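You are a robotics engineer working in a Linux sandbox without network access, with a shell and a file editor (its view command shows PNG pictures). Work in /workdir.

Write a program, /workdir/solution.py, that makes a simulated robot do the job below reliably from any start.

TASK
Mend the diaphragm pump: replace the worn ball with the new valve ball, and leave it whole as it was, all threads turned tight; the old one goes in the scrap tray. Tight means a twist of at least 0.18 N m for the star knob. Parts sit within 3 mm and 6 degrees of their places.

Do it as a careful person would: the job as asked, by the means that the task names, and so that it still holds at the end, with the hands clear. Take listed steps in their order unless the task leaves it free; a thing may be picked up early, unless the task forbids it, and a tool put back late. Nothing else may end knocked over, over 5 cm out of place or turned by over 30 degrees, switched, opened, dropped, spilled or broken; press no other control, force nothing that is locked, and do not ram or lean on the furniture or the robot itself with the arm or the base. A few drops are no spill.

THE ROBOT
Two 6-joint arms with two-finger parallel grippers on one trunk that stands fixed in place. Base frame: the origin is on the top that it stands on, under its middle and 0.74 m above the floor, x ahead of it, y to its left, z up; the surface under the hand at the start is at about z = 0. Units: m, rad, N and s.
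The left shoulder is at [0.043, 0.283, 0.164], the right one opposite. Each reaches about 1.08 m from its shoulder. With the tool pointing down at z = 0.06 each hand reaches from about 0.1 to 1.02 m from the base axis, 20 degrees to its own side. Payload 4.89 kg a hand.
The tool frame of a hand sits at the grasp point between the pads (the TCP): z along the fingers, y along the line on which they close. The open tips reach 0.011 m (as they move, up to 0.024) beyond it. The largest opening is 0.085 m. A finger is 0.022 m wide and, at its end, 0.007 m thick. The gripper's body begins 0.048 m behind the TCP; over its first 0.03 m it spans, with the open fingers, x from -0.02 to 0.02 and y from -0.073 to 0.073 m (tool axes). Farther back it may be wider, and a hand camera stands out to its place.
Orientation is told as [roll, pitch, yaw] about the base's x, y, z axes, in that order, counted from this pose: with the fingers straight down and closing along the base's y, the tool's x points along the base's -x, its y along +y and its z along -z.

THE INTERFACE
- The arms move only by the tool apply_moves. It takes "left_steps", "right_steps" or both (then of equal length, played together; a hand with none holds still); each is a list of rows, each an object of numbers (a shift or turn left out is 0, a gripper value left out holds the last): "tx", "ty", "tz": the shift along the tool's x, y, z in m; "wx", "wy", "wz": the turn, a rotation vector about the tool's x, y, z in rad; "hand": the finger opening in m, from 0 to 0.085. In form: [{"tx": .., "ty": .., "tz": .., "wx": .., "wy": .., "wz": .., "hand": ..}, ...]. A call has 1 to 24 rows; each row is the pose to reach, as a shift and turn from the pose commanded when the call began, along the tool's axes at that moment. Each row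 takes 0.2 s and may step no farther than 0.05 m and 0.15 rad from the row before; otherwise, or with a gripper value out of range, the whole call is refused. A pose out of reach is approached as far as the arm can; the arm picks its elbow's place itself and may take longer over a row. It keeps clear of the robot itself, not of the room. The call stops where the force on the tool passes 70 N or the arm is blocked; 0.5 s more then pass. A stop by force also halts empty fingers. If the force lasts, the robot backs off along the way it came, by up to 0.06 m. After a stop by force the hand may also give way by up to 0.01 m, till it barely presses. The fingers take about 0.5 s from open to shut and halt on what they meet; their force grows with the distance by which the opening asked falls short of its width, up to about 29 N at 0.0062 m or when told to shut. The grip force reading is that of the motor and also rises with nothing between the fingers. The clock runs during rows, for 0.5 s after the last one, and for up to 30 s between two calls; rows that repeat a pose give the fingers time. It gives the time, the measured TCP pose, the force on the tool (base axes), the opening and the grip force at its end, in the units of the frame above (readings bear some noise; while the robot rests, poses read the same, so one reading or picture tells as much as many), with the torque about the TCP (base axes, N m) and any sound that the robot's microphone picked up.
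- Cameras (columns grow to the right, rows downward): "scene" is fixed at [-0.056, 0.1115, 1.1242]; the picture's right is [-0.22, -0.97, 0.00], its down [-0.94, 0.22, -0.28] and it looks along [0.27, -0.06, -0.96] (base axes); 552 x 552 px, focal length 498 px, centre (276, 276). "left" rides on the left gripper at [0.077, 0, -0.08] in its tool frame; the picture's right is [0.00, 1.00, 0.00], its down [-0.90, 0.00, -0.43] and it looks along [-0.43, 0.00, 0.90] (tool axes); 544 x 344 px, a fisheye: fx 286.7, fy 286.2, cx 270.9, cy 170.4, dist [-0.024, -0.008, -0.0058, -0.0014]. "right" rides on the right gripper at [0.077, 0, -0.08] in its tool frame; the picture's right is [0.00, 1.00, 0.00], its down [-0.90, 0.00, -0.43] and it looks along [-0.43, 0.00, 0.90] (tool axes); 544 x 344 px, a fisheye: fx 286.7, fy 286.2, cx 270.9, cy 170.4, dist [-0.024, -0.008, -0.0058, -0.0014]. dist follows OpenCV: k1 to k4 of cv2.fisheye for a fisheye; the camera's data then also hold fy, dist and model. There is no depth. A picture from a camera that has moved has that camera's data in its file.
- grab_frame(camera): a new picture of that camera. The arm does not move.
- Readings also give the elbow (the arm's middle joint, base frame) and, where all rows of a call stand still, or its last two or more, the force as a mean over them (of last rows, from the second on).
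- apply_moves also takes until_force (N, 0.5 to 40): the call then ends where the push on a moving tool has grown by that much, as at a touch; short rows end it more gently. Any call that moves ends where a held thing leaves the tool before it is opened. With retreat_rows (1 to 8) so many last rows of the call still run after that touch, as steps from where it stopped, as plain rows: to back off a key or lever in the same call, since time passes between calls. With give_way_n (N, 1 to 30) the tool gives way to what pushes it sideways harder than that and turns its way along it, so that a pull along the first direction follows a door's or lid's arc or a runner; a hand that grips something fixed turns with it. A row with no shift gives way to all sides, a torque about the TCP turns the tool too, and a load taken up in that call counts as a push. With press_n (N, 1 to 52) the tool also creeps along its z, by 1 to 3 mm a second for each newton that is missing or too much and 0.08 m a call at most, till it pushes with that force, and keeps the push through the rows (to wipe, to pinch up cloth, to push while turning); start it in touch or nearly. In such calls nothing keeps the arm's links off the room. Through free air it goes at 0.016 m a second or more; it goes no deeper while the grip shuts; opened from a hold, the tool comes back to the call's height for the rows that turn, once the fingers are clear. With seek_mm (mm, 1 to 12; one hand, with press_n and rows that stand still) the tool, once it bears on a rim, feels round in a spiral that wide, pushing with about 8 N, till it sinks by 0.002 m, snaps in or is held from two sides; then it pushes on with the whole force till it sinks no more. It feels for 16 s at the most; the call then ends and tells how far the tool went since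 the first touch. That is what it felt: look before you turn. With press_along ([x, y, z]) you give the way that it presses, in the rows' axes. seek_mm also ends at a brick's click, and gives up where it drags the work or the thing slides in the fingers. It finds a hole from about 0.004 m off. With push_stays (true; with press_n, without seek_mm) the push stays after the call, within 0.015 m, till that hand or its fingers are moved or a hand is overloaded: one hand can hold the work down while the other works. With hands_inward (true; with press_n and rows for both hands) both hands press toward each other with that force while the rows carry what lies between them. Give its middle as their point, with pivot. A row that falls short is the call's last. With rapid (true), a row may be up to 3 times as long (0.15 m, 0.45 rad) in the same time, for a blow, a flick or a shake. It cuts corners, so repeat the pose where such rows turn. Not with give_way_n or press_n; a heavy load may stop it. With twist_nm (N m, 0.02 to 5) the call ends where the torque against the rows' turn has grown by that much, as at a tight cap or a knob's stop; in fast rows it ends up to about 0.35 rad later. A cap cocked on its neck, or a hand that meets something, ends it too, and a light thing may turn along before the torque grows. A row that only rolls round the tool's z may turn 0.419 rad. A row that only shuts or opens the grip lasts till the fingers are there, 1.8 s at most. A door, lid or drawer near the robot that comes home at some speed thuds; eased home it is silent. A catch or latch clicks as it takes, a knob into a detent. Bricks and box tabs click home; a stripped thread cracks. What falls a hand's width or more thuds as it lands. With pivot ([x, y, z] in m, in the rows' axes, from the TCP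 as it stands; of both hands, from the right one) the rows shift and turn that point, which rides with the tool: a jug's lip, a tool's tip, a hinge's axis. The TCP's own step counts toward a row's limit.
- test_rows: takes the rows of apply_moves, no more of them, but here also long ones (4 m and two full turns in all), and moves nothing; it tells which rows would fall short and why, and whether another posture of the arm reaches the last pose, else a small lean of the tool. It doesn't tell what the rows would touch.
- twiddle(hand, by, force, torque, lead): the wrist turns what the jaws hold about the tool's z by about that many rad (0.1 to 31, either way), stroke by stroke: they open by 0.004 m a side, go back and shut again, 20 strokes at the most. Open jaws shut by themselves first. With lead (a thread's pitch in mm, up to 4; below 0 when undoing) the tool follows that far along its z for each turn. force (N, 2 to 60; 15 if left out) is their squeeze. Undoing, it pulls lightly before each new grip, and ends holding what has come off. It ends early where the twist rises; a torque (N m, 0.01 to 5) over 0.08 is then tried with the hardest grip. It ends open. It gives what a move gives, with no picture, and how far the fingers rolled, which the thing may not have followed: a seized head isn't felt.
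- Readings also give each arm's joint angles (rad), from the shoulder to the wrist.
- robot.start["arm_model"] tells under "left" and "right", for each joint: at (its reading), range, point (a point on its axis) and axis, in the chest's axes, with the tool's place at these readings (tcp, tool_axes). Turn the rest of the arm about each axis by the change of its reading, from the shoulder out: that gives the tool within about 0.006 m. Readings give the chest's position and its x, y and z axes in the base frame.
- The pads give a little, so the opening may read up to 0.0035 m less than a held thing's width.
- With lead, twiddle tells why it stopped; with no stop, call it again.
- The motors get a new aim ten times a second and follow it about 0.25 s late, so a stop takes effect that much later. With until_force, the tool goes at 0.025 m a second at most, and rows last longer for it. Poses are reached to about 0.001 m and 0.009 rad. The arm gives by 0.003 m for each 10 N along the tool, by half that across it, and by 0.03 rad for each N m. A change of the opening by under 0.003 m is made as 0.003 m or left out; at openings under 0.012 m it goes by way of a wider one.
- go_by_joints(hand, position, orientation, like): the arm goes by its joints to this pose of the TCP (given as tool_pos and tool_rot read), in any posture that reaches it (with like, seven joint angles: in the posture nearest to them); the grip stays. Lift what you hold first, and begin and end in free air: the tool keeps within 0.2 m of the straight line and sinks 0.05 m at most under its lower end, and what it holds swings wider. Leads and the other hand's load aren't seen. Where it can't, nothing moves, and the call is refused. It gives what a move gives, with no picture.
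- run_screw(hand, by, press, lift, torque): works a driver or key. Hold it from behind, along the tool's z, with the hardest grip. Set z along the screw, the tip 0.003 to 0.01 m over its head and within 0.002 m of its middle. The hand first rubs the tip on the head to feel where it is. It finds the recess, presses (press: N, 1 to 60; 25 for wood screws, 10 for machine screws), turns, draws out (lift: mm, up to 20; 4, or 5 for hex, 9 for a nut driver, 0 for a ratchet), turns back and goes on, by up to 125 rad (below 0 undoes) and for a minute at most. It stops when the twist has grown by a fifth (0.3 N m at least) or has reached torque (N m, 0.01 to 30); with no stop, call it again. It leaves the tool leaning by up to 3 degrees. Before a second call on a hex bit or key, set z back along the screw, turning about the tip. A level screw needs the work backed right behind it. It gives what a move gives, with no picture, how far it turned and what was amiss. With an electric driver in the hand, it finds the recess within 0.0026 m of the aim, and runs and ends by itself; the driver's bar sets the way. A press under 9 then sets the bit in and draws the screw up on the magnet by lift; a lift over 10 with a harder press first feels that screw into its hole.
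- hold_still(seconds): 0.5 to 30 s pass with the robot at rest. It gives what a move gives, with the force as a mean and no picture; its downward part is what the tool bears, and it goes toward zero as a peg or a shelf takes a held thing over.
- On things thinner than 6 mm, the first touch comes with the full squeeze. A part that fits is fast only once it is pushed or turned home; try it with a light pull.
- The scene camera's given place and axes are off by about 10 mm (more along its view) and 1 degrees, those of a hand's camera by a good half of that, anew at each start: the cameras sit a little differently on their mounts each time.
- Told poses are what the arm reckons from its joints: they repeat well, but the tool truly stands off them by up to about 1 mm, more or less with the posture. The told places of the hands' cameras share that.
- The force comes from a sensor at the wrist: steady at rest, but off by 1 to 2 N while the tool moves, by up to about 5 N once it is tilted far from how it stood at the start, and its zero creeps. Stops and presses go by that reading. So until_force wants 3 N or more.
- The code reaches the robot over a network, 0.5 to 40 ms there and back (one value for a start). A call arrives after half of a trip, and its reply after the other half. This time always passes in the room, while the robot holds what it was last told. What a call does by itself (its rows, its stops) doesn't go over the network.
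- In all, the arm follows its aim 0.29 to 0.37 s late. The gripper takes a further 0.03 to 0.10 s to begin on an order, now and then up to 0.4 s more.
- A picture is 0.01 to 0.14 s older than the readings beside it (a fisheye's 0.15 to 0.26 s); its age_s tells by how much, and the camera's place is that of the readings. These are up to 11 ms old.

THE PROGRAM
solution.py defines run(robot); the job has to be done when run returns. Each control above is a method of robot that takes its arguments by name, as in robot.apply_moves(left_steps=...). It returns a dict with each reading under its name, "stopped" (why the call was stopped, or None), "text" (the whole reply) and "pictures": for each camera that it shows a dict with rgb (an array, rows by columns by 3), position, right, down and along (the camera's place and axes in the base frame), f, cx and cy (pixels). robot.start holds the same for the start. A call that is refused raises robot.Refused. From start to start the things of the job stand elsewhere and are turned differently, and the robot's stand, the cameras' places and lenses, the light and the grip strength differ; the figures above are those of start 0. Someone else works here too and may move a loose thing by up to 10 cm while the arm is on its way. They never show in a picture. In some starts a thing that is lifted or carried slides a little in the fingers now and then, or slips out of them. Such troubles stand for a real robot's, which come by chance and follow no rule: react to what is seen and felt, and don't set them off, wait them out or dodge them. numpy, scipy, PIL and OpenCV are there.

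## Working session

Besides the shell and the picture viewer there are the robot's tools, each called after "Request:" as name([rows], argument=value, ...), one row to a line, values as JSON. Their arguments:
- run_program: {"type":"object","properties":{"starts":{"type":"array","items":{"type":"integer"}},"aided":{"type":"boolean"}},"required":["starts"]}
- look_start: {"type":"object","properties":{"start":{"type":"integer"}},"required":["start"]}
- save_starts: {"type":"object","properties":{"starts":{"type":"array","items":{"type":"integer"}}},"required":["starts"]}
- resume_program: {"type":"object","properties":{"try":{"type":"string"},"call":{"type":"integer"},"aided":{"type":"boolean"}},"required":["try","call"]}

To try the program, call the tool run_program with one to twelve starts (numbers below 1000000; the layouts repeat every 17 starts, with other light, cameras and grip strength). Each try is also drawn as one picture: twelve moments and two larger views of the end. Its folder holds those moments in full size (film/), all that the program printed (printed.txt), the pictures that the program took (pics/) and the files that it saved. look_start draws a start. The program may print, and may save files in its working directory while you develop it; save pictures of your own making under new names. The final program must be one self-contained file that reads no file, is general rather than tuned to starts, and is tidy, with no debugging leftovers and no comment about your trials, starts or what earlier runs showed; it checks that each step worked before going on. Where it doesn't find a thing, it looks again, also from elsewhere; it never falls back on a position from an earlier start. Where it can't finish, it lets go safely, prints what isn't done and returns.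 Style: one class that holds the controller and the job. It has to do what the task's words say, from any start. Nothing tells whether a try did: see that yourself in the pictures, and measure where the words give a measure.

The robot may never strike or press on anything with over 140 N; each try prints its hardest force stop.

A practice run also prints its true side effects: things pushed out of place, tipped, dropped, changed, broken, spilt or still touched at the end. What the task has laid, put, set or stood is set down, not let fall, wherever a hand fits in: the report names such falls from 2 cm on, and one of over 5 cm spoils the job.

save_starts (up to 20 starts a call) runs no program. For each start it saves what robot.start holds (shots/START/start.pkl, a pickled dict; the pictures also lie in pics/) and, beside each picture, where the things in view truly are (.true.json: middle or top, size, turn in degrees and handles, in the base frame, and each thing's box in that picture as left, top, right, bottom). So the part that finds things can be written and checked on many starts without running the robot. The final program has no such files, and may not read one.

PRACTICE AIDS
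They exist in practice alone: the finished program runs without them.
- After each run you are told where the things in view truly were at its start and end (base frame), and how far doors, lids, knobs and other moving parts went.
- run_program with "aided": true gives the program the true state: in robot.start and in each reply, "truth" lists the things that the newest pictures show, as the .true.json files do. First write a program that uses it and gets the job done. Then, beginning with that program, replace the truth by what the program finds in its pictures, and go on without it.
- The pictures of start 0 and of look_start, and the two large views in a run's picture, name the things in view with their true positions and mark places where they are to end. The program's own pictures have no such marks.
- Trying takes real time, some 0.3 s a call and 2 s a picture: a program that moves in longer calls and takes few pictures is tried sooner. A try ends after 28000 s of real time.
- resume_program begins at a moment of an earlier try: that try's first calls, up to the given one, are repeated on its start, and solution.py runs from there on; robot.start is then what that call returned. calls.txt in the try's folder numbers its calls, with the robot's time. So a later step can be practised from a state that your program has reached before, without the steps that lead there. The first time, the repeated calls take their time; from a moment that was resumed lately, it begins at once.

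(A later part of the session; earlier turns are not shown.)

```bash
        self.settle(backed(pose, HOVER if over_studs else 0.025))
        above = (self.feel(backed(pose, -0.006)) or 0) - 0.006
        if over_studs and above > 0.003:
            self.send([{}], press_n=8, **({'seek_mm': 4} if above > 0.03 else {}))
            self.book(self.measured_pose(self.hand), self.measured(self.hand))
            above = self.at[self.hand][2] - pose[2]
        if above < 0.018:
            place = frame(*pose) @ self.in_hand
            self.held, self.where[name] = None, rigid(place[:3, 3]) if KIND[name] == 'ball' else place
            self.jaws(GRIP[KIND[name]].opening)
        self.slide(backed(pose, HOVER))
        if self.held:
            return False
        self.look_again(name)
        return True

    def set_aside(self, near):
        if not self.put(self.free_places(self.held, near, [self.hand])):
            self.bare[cv2.dilate(footprint(KIND[self.held], self.aim[self.hand] @ self.in_hand, MAP), None) > 0] = 0

    def bring(self, name, place, onto=None):
        """One try at getting a part to place(); if this hand or this hold won't do, it is set down to be taken anew."""
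        if self.held == name or self.take(name, place()):
            if not (self.held_straight() and self.put([place()], onto)):
                self.set_aside(place())

    # ---------------------------------------------------------------- the knobs

    def stroke_ends(self, pose):
        """The least and the greatest yaw that the wrist can turn to at pose, in steps that meet the knob alike."""
        ends = []
        for way in (-1, 1):
            end = pose
            while True:
                beyond = end + [0, 0, 0, way * (NOTCH + 0.04), 0]
                if self.posture(beyond) is None or self.shortfall([pose, beyond]):
                    break
                end = end + [0, 0, 0, way * NOTCH, 0]
            ends.append(end[3])
        return ends

    def on_thread(self):
        """Try the knob in the jaws with a light pull."""
        pose = self.at[self.hand]
        if self.feel(backed(pose, 0.006), force=5, step=0.001) is None:
            return False
        self.slide(pose, free=False)
        return True

    def unscrew(self, name, stroke):
        """Undo the knob in the jaws stroke by stroke; tell whether it came off."""
        pose = self.at[self.hand]
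        for _ in range(14):
            self.spin(-stroke, PITCH)
            if not self.on_thread():
                return True
            self.jaws(GRIP['knob'].opening)
            self.spin(stroke)
            self.settle(np.r_[pose[:2], self.at[self.hand][2], pose[3:]])
            self.jaws(0)
            if not self.holds(name):
                break
        return False

    def start_thread(self, top):
        """Set the held knob on the top of a stud and turn it till it holds; give the turn made, or None."""
        pose = self.hover(self.held, lambda: self.put_poses([top]), [self.hand])
        if pose is None:
            return None
        least, pose[3] = self.stroke_ends(pose)
        for shift in np.r_[np.zeros((2, 3)), ring(0.002, 0, 5)]:
            self.spin(self.at[self.hand][3] - pose[3])
            tried = pose + np.r_[shift, 0, 0]
            self.settle(backed(tried, 0.02))
            self.feel(backed(tried, -0.006))
            self.spin(pose[3] - least, press_n=4)
            if self.on_thread():
                return pose[3] - least
            self.slide(backed(self.at[self.hand], 0.025))
        return None

    def screw_on(self, name):
        """One try at getting a knob onto its stud, running it down and tightening it."""
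        grip, top = GRIP['knob'], lambda: self.on_pump(KNOBS[name] * STUD, STUD_TOP)
        if self.held != name and not self.take(name, top()):
            return False
        turned = self.held_straight() and self.start_thread(top())
        if not turned:
            self.set_aside(top())
            return False
        self.held, self.where[name] = None, self.homes(name)[0]
        free_turn = (STUD_TOP - SLEEVE_TOP) / PITCH * TURN - TURN / 2
        x, y, z = top()[:3, 3] + [0, 0, grip.standing[0][2, 3] + grip.depth]
        while True:
            self.jaws(grip.opening)
            least, most = self.stroke_ends(self.at[self.hand])
            self.spin(self.at[self.hand][3] - most)
            self.settle(np.array([x, y, z - turned / TURN * PITCH, most, 0]))
            stroke = min(most - least, NOTCH * ((free_turn - turned) // NOTCH))
            if stroke < 1:
                break
            self.jaws(0)
            if self.spin(stroke, PITCH, twist_nm=0.2):
                free_turn = turned
            turned += most - self.at[self.hand][3]
        for _ in range(5):
            stopped = self.call('twiddle', hand=self.hand, by=31., force=20, lead=PITCH * 1000, torque=TIGHT)
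            self.book(self.measured_pose(self.hand), self.measured(self.hand))
            if stopped:
                break
        run_down = z - self.at[self.hand][2] > STUD_TOP - SLEEVE_TOP - 0.003
        self.slide(backed(self.at[self.hand], HOVER))
        if run_down and 'rose to the torque' in (stopped or ''):
            return self.look_again(name) or self.on_top(name)
        self.search(name)
        return False

    # ---------------------------------------------------------------- the job

    def keep_room(self):
        """Find all things, and keep the knobs off the best place for the manifold."""
        self.survey()
        for place in self.free_places('manifold', self.where['pump'], SIDE)[:1]:
            self.where['room for the manifold'] = place
        return True

    def take_off(self, name):
        """One try at getting a knob or the manifold off the pump and onto the bench."""
        home = self.homes(name)[0]
        if self.held != name and not self.on_top(name):
            return True
        bound_for = self.where.pop('room for the manifold', home) if name == 'manifold' else home
        if self.held == name or self.take(name, bound_for):
            self.set_aside(home)
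        return False

    def find_balls(self, names=('worn ball', 'sound ball')):
        views = self.look_round(self.where['pump'][:2, 3], [self.hand, *SIDE])
        for name in [name for name in names if not self.find(name, views)]:
            self.where.setdefault(name, self.where['pump'])
            self.search(name)
        return True

    def scrap(self):
        """One try at getting the worn ball into the tray."""
        in_tray = np.linalg.inv(self.where['tray']) @ self.where['worn ball']
        if not self.held and (np.abs(in_tray[:3, 3]) < [0.036, 0.056, 0.025]).all():
            return True
        self.bring('worn ball', lambda: self.where['tray'] @ frame(z=TRAY_FLOOR + BALL), onto='tray')
        return False

    def fill_seats(self):
        """One try at getting a white ball into each seat."""
        for name in 'new ball', 'sound ball':
            if self.held == name or not (self.held or self.on_top(name)):
                self.bring(name, lambda: self.homes(name)[0])
                return False
        return True

    def manifold_is_down(self):
        """Touch the top of the manifold's port to see whether it lies flat on the pump."""
        pose = self.hover('manifold', lambda: self.take_poses('manifold'), [self.hand, *SIDE])
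        if pose is None:
            return False
        self.jaws(0)
        top = np.r_[pose[:2], DECK + np.concatenate(SHAPE['manifold'])[:, 2].max() - fingertip(0), pose[3:]]
        self.settle(backed(top, 0.028))
        above = (self.feel(backed(top, -0.006)) or 0) - 0.006
        self.slide(backed(pose, HOVER))
        return abs(above) < 0.003

    def close_pump(self):
        """One try at getting the manifold back over two seated balls."""
        if self.held != 'manifold' and self.on_top('manifold'):
            if self.manifold_is_down():
                return True
            self.persist(self.take_off, 'manifold')
        if not self.held:
            self.find_balls(('new ball', 'sound ball'))
        if self.held == 'manifold' or self.persist(self.fill_seats):
            self.bring('manifold', lambda: self.homes('manifold')[0])
        return False

    def persist(self, step, *arguments):
        """Try a step until it tells that it has worked. A part that slips out on the way is looked for anew."""
        for _ in range(20):
            try:
                if step(*arguments):
                    return True
            except InterruptedError as slip:
                print(slip)
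                name, self.held = self.held, None
                self.where[name] = self.aim[self.hand] @ self.in_hand
                self.search(name)
        raise RuntimeError('too many tries')

    def let_go(self):
        """Set down what is held, at a free place or else right where it is, and get clear."""
        if self.held and self.bare is not None:
            with contextlib.suppress(InterruptedError, RuntimeError, self.robot.Refused):
                self.set_aside(self.aim[self.hand])
        pose = self.at[self.hand]
        if self.held:
            self.held = None
            self.feel(np.r_[pose[:2], 0.02, pose[3:]])
        self.jaws(0.05)
        self.slide(pose)
        self.withdraw()

    def mend(self):
        steps = [('find the things', self.keep_room),
                 *[(f'take off the {name}', self.take_off, name) for name in (*KNOBS, 'manifold')],
                 ('tell the worn ball from the sound one', self.find_balls),
                 ('put the worn ball in the scrap tray', self.scrap),
                 ('put the new ball in its seat', self.fill_seats),
                 ('put the manifold back', self.close_pump),
                 *[(f'screw the {name} tight', self.screw_on, name) for name in KNOBS]]
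        try:
            while steps:
                self.persist(*steps[0][1:])
                steps.pop(0)
            print('The pump is mended.')
        except (RuntimeError, self.robot.Refused) as trouble:
            print(f'Gave up: {trouble}. Not done:', '; '.join(step[0] for step in steps))
        try:
            self.let_go()
        except (RuntimeError, self.robot.Refused) as trouble:
            print(f'The hands may not be clear: {trouble}')


def run(robot):
    PumpMender(robot).mend()
E
python3 - <<'E'
p='/workdir/src/a_head.py'; s=open(p).read()
s=s.replace("import itertools\n","import contextlib\nimport itertools\n")
s=s.replace("CELL = 0.003                            # side of a cell in maps of the bench\n","""CELL, MAP = 0.003, 481                  # maps of the bench: the side of a cell, and the cells to a side
GOOD_FIT = 0.4                          # the share of an outline that has to lie on edges

# How far a guess may be off, in m along and rad about the axes.
FLAT, LOOSE = (0.01, 0.01, 0, 0, 0, 0.3), (0.01, 0.01, 0.006, 0.15, 0.15, 0.3)
ON_STUD, MOUNT_SLACK = (0.0005, 0.0005, 0.002, 0, 0, 0.3), (0.006, 0.006, 0.006, 0.012, 0.012, 0.012)
""")
open(p,'w').write(s)
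E
cat src/a_head.py src/b_vision.py src/c_motion.py src/d_sight.py src/e_job.py > dev/sol.py; python3 -c "
import sys; sys.path.insert(0,'dev'); import sol
print({k:sum(len(p) for p in v) for k,v in sol.PLANES.items()})"; wc -l dev/sol.py
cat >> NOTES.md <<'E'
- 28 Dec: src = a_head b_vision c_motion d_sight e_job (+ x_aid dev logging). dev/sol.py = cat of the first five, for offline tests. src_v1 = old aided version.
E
```

```text
{'pump': 164, 'manifold': 152, 'knob': 12, 'ball': 10, 'tray': 30, 'rest': 6, 'leaflet': 22, 'stand': 48}
1164 dev/sol.py
```

```bash
cd /workdir; ls; ls src dev runs; cat src/a_head.py src/b_vision.py
```

```text
dev
pics
runs
shots
solution.py
src
src_v1
start0
v
dev:
base.py
cal.pkl
cam.py
chroma.py
core0.py
data.py
e1.py
e10.py
e2.py
e3.py
e4.py
e5.py
e6.py
e7.py
e8.py
e9.py
fake.py
lg.sh
mos.py
pr.sh
shapes0.py
sol.py
t1.py
t2.py
t3.py
t4.py
t5.py
t6.py

runs:
002_start0
003_start0
004_start0
005_start0
006_start0
007_start0
008_start0
009_start0
010_start0
010_start2
011_start1
011_start11
011_start12
011_start15
011_start16
011_start3
011_start4
011_start5
011_start6
011_start8
012_start1
012_start3
013_start3
014_start1
014_start3
014_start4
014_start6
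015_start1
015_start3
015_start4
015_start6

src:
a_head.py
b_vision.py
c_motion.py
d_sight.py
e_job.py
x_aid.py
"""Mend the diaphragm pump: open it, swap the worn ball for the new one, close it and tighten it.

Parts are found by fitting their outlines to the hand cameras' pictures, which are first calibrated on the pump.
Hand poses are (x, y, z, yaw, tilt); places of things are 4 x 4 transforms in the base frame.
"""
import contextlib
import itertools
from types import SimpleNamespace

import cv2
import numpy as np
from scipy.spatial import ConvexHull

SIDE = {'left': 1, 'right': -1}
FLIP = np.diag([-1., 1., -1., 1.])      # hand frame (z up the wrist, camera at -x) <-> tool frame
TURN = 2 * np.pi
NOTCH = TURN / 10                       # the jaws meet a five-lobed knob alike every 36 degrees
TILTS = np.radians([-45, 55])           # how far the hand can lean close to the bench
HOVER = 0.06                            # how far the hand stands back from a part to look at it
TIGHT = 0.3                             # N m; the task asks for 0.18 at least
CELL, MAP = 0.003, 481                  # maps of the bench: the side of a cell, and the cells to a side
GOOD_FIT = 0.4                          # the share of an outline that has to lie on edges

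# How far a guess may be off, in m along and rad about the axes.
FLAT, LOOSE = (0.01, 0.01, 0, 0, 0, 0.3), (0.01, 0.01, 0.006, 0.15, 0.15, 0.3)
ON_STUD, MOUNT_SLACK = (0.0005, 0.0005, 0.002, 0, 0, 0.3), (0.006, 0.006, 0.006, 0.012, 0.012, 0.012)

# The pump's frame lies on the bench under its middle, with y along its length.
DECK, SLEEVE_TOP, STUD_TOP, SEAT_LEVEL = 0.122, 0.156, 0.165, 0.133
STUD, SEAT, PITCH, BALL = 0.098, 0.05, 0.0015, 0.0125
TRAY_FLOOR = 0.004

KIND = {'pump': 'pump', 'manifold': 'manifold', 'first knob': 'knob', 'second knob': 'knob',
        'new ball': 'ball', 'worn ball': 'ball', 'sound ball': 'ball', 'tray': 'tray', 'rest': 'rest',
        'leaflet': 'leaflet', 'stand': 'stand', 'room for the manifold': 'manifold'}
COLOUR = {'pump': 'solid', 'manifold': 'grey', 'first knob': 'dark', 'second knob': 'dark', 'new ball': 'white',
          'worn ball': 'brown', 'sound ball': 'white', 'tray': 'red', 'rest': 'brown', 'leaflet': 'white'}
KNOBS = {'first knob': 1, 'second knob': -1}


# -------------------------------------------------------------------- geometry

def rigid(shift=(0, 0, 0), turn=(0, 0, 0)):
    """The transform of a shift and a rotation vector."""
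    matrix = np.eye(4)
    matrix[:3, :3] = cv2.Rodrigues(np.array(turn, float))[0]
    matrix[:3, 3] = shift
    return matrix


def frame(x=0., y=0., z=0., yaw=0., tilt=0.):
    """The transform of a pose: a place, a yaw, and a tilt about the turned y axis."""
    c, s, ct, st = np.cos(yaw), np.sin(yaw), np.cos(tilt), np.sin(tilt)
    return np.array([[c * ct, -s, c * st, x], [s * ct, c, s * st, y], [-st, 0, ct, z], [0, 0, 0, 1]])


def pose_of(matrix, yaw_near=0.):
    """The inverse of frame(), with the yaw counted so that it lies within half a turn of yaw_near."""
    yaw = np.arctan2(-matrix[0, 1], matrix[1, 1])
    yaw += TURN * np.round((yaw_near - yaw) / TURN)
    return np.r_[matrix[:3, 3], yaw, np.arctan2(-matrix[2, 0], matrix[2, 2])]


def turn_of(matrix):
    """The rotation vector of a transform."""
    return cv2.Rodrigues(np.ascontiguousarray(matrix[:3, :3]))[0].ravel()


def carry(matrix, points):
    return points @ matrix[:3, :3].T + matrix[:3, 3]


def apart(one, other):
    """The distance between two places."""
    return np.linalg.norm(one[:3, 3] - other[:3, 3])


def upright(place):
    return place[2, 2] > 0.98


def backed(pose, distance):
    """The pose drawn back along the fingers."""
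    return np.r_[carry(frame(*pose), np.array([0, 0, distance])), pose[3:]]


def line(start, goal, step, turn=0.12):
    """Evenly spaced poses from start (left out) to goal."""
    change = goal - start
    count = int(np.ceil(max(np.linalg.norm(change[:3]) / step, np.linalg.norm(change[3:]) / turn) - 1e-6))
    return [start + change * (i + 1) / count for i in range(count)]


def ring(radius, z, count=16, x=0., y=0., phase=0.):
    angle = phase + np.arange(count) * TURN / count
    return np.c_[x + radius * np.cos(angle), y + radius * np.sin(angle), np.full(count, z)]


def lathe(*profile, **ring_options):
    """The corners of a round block with this profile of (radius, z)."""
    return np.concatenate([ring(radius, z, **ring_options) for radius, z in profile])


def drum(radius, low, high, **ring_options):
    return lathe((radius, low), (radius, high), **ring_options)


def box(half_x, half_y, low, high, x=0., y=0.):
    return np.array([[x + i * half_x, y + j * half_y, z] for i in (-1, 1) for j in (-1, 1) for z in (low, high)])


def laid(points, z):
    """A round block laid down with its axis along y at the height z."""
    return points[:, [0, 2, 1]] + [0, 0, z]


def both_ends(*blocks):
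    return [block * [1, end, 1] for block in blocks for end in (-1, 1)]


# Each kind of thing as convex blocks in its own frame: y runs along it, and but for a ball it stands on z = 0.
SHAPE = {
    'pump': [box(0.065, 0.125, 0, 0.01), box(0.022, 0.078, 0.01, 0.03), box(0.03, 0.034, 0.036, 0.095),
             box(0.053, 0.006, 0.04, 0.052), box(0.02, 0.07, 0.1, 0.116),
             np.concatenate([drum(0.014, 0.115, DECK, x=x, y=y, count=12) for x in (-0.009, 0.009) for y in (-STUD, STUD)]),
             *both_ends(laid(lathe((0.03, 0.034), (0.046, 0.047), (0.046, 0.057), (0.028, 0.075)), 0.066),
                        drum(0.004, DECK, STUD_TOP, y=STUD, count=6))],
    'manifold': [drum(0.0173, 0.042, 0.054, count=6, phase=TURN / 12), drum(0.012, 0.025, 0.042, count=12),
                 laid(drum(0.01, -SEAT, SEAT, count=12), 0.024),
                 *both_ends(drum(0.012, 0, 0.034, y=STUD), box(0.0074, 0.015, 0, 0.032, y=0.078),
                            lathe((0.0212, 0), (0.0212, 0.031), (0.0185, 0.035), y=SEAT))],
    'knob': [drum(0.0085, 0, 0.0124, count=10), drum(0.0133, 0.0124, 0.022, count=10),
             *[carry(frame(yaw=2 * k * NOTCH), np.r_[drum(0.0044, 0.0124, 0.022, x=0.0126, count=12),
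                                                     box(0.001, 0.008, 0.0124, 0.022, x=0.008)]) for k in range(5)]],
    'ball': [lathe(*[(1.01 * BALL * np.cos(a), 1.01 * BALL * np.sin(a)) for a in np.linspace(-1.5, 1.5, 11)], count=20)],
    'tray': [box(0.045, 0.065, 0, TRAY_FLOOR), *both_ends(box(0.045, 0.0025, 0, 0.028, y=0.0625)),
             box(0.0025, 0.065, 0, 0.028, x=0.0425), box(0.0025, 0.065, 0, 0.028, x=-0.0425)],
    'rest': [box(0.022, 0.075, 0, 0.012)],
    'leaflet': [box(0.0965, 0.21, 0, 0.003),
                np.r_[box(0.002, 0.21, 0, 0.001, x=-0.0945), box(0.002, 0.21, 0.264, 0.265, x=0.045)],
                np.r_[box(0.09, 0.14, 0, 0.001), box(0.002, 0.14, 0.2, 0.201, x=0.015)]],
    'stand': [drum(0.052, 0, 0.09, count=12), box(0.087, 0.032, 0.08, 0.115, x=-0.015),
              np.r_[box(0.025, 0.025, 0.1, 0.101), box(0.025, 0.025, 0.6, 0.601, x=-0.17)],
              *both_ends(drum(0.08, 0, 0.12, x=0.06, y=0.42, count=8))],
}
BULK = {**SHAPE, 'knob': [drum(0.018, 0, 0.022, count=10)], 'ball': [drum(0.013, -BALL, BALL, count=8)]}
PLANES = {kind: [np.unique(np.round(ConvexHull(block).equations, 5), axis=0) for block in blocks]
          for kind, blocks in BULK.items()}

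# The ways that a thing can lie on the bench, as (tilt, the yaws to try it at), in degrees.
RESTS = {'knob': [(0, (0, 24, 48)), (180, (0, 24, 48)), (-62, range(0, 360, 30))],
         'manifold': [(0, (0,)), (90, (0, 180)), (180, (0,))], 'leaflet': [(0, (0, 180))]}

# How a part is held. Its holds are frames with y along the line of the jaws, for when it stands and when it lies;
# they come to be `depth` beyond the TCP. The jaws open to `opening` round it and read within `widths` on it.
GRIP = {
    'knob': SimpleNamespace(standing=[frame(z=0.017, yaw=2 * k * NOTCH) for k in range(5)],
                            lying=[frame(z=0.017, yaw=2 * k * NOTCH) @ frame(x=0.004) for k in range(5)],
                            depth=0.012, opening=0.047, widths=(0.029, 0.038), symmetry=10),
    'manifold': SimpleNamespace(standing=[frame(z=0.044, yaw=TURN / 4)], lying=[frame(z=0.051)],
                                depth=0.012, opening=0.048, widths=(0.026, 0.037), symmetry=2),
    'ball': SimpleNamespace(standing=[frame(yaw=k * TURN / 48) for k in range(24)], lying=[],
                            depth=0.018, opening=0.039, widths=(0.018, 0.028), symmetry=24),
}


def lowest(kind, place):
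    return min(carry(place, block)[:, 2].min() for block in SHAPE[kind])


def footprint(kind, place, size):
    """A map of size x size cells, centred on the origin, that marks what lies under the thing."""
    marks = np.zeros((size, size), np.uint8)
    for block in SHAPE[kind]:
        cells = carry(place, block)[:, 1::-1] / CELL + size // 2
        cv2.fillConvexPoly(marks, cv2.convexHull(np.round(cells).astype(np.int32)), 1)
    return marks


def fingertip(opening):
    return -np.interp(opening, [0.025, 0.05, 0.085], [0.024, 0.021, 0.011])


def finger_blocks(opening):
    half, tip = opening / 2, fingertip(opening)
    return both_ends(box(0.011, 0.004, tip, tip + 0.04, y=half + 0.004),
                     np.r_[box(0.02, 0.016, tip + 0.04, tip + 0.041, y=half + 0.017), box(0.02, 0.035, 0.07, 0.071, y=0.04)])


def hand_spheres(opening):
    """Spheres (x, y, z, radius) in the hand frame that outline the gripper and its camera."""
    half, tip = opening / 2, fingertip(opening)
    edge = np.array([[0.011, half, tip], [0.011, half + 0.007, tip], [0.011, half + 0.009, 0], [0.02, half + 0.033, 0.02],
                     [0.02, 0.07, 0.06], [0.02, 0.067, 0.08]])
    edge = np.concatenate([edge[:1]] + [np.linspace(a, b, 4)[1:] for a, b in zip(edge, edge[1:])])
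    skin = np.concatenate([edge * [i, j, 1] for i in (-1, 0, 1) for j in (-1, 1)] + [ring(0.038, 0.085, 8)])
    bodies = [[0, 0, z, 0.04] for z in (0.115, 0.15, 0.19)] + [[x, 0, 0.096, 0.023] for x in (-0.08, -0.065, 0.037)]
    return np.r_[np.c_[skin, np.zeros(len(skin))], bodies]


def placed(spheres, poses):
    """The hand's spheres at all these poses."""
    return np.concatenate([np.c_[carry(frame(*pose), spheres[:, :3]), spheres[:, 3]] for pose in poses])


def gap(spheres, obstacles):
    """The least distance between the spheres and the obstacles; -1 if a sphere dips into the bench."""
    planes, firsts = obstacles
    if (spheres[:, 2] - spheres[:, 3]).min() < -0.001:
        return -1.
    outside = np.maximum.reduceat(planes[:, :3] @ spheres[:, :3].T + planes[:, 3:], firsts)
    return (outside - spheres[:, 3]).min()


# -------------------------------------------------------------------- pictures

def ramp(values, low, high):
    return np.clip((values - low) / (high - low), 0, 1)


def tones(rgb):
    """For each pixel the logarithms of its warmth (red over blue), tint (purple over green) and lightness."""
    log = np.log(cv2.GaussianBlur(rgb.astype(np.float32), (0, 0), 0.9) + 8)
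    return log @ np.array([[1, 0, -1], [0.5, -1, 0.5], [1 / 3, 1 / 3, 1 / 3]], np.float32).T


def colour_maps(tone):
    """How much each pixel shows of each colour, given its tones counted from the bench's; solid is all but bench."""
    warm, tint, light = np.moveaxis(tone, -1, 0)
    solid = np.maximum(ramp(tint, 0.008, 0.048), ramp(np.abs(warm), 0.1, 0.3))
    bench_near = cv2.dilate(np.exp(light) * (1 - solid), np.ones((7, 7))) + 1e-3
    solid = np.maximum(solid, ramp(np.exp(light) / bench_near, 0.9, 0.2))
    red = ramp(tint, 0.2, 0.38)
    grey = solid * ramp(np.abs(warm), 0.35, 0.2) * (1 - red)
    return {'solid': solid, 'grey': grey, 'white': grey * ramp(light, -0.8, -0.25), 'red': red,
            'dark': solid * ramp(light, 0, -0.6) * (1 - red), 'brown': ramp(warm, 0.2, 0.45) * (1 - red),
            'shade': ramp(light, 0.8, -2.2)}


def lens(view, points):
    """The pixels at which points, given in the camera's axes, appear."""
    radius = np.hypot(points[..., 0], points[..., 1]) + 1e-9
    angle = np.minimum(np.arctan2(radius, points[..., 2]), 1.4)
    bent = angle * np.polyval(np.r_[view.dist[::-1], 1], angle ** 2)
    return (points[..., :2] * (bent / radius)[..., None] * view.focal + view.centre).astype(np.float32)


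def sample(image, pixels):
    """The image at a table of pixels; NaN outside it."""
    return cv2.remap(image, pixels, None, cv2.INTER_LINEAR, borderValue=(np.nan,) * 4)


def mean_seen(values, axis=None):
    """The mean over what isn't NaN; 0 where all is."""
    return np.nansum(values, axis=axis) / np.maximum((~np.isnan(values)).sum(axis=axis), 1)


def rim(block, spacing=0.01):
    """Points along the outline of a convex block, given in the camera's axes, and the outward directions there."""
    flat = block[:, :2] / np.maximum(block[:, 2:], 0.01)
    corners = block[cv2.convexHull(flat.astype(np.float32), returnPoints=False)[:, 0]]
    sides = np.roll(corners, -1, 0) - corners
    outward = np.cross(sides, corners)
    size = np.linalg.norm(outward, axis=1) + 1e-12
    run = np.r_[0, np.cumsum(size / (corners ** 2).sum(axis=1))]
    stations = np.linspace(0, run[-1], 3 + int(run[-1] / spacing), endpoint=False)
    side, share = np.divmod(np.interp(stations, run, np.arange(len(run))), 1)
    side = side.astype(int)
    return corners[side] + sides[side] * share[:, None], (outward / size[:, None])[side]


def silhouette(view, rims):
    marks = np.zeros(view.size, np.float32)
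    for points, _ in rims:
        cv2.fillPoly(marks, [np.round(lens(view, points) * 8).astype(np.int32)], 1, shift=3)
    return marks


def edges(view, blocks, colour, reach):
    """Search the picture up to reach pixels across the outline of blocks that are given in the camera's axes.

    For each visible point of the outline this gives the point, its outward direction in pixels a metre, how many
    pixels farther out the best edge lies, that edge's strength, and how solid and how coloured it is just inside.
    """
    rims = [rim(block) for block in blocks]
    points, outward = map(np.concatenate, zip(*rims))
    pixel = np.linalg.norm(points, axis=1, keepdims=True) / view.focal[0]
    middle = reach + 3
    steps = np.arange(-middle, middle + 1)
    across = lens(view, points[:, None] + (outward * pixel)[:, None] * steps[:, None])
    solid, coloured = sample(view.maps['solid'], across), sample(view.maps[colour], across)
    visible = sample(silhouette(view, rims), across[:, middle + 2:middle + 4]).max(axis=1) < 0.3
    visible &= ~np.isnan(solid[:, middle - 3:middle + 4]).any(axis=1)
    profile = (solid + coloured) / 2
    drop = np.nan_to_num(profile[:, :-4] + profile[:, 1:-3] - profile[:, 3:-1] - profile[:, 4:]) / 2
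    best = (drop[:, 1:-1] - 0.3 * np.abs(steps[3:-3]) / reach).argmax(axis=1) + 1
    before, peak, after = (drop[np.arange(len(best)), best + k] for k in (-1, 0, 1))
    miss = best - reach - 1 + np.clip((after - before) / np.maximum(2 * (2 * peak - before - after), 1e-3), -1, 1)
    found = points, outward / pixel, miss, peak * (peak > 0.25), solid[:, middle - 3], coloured[:, middle - 3]
    return [values[visible] for values in found]
```

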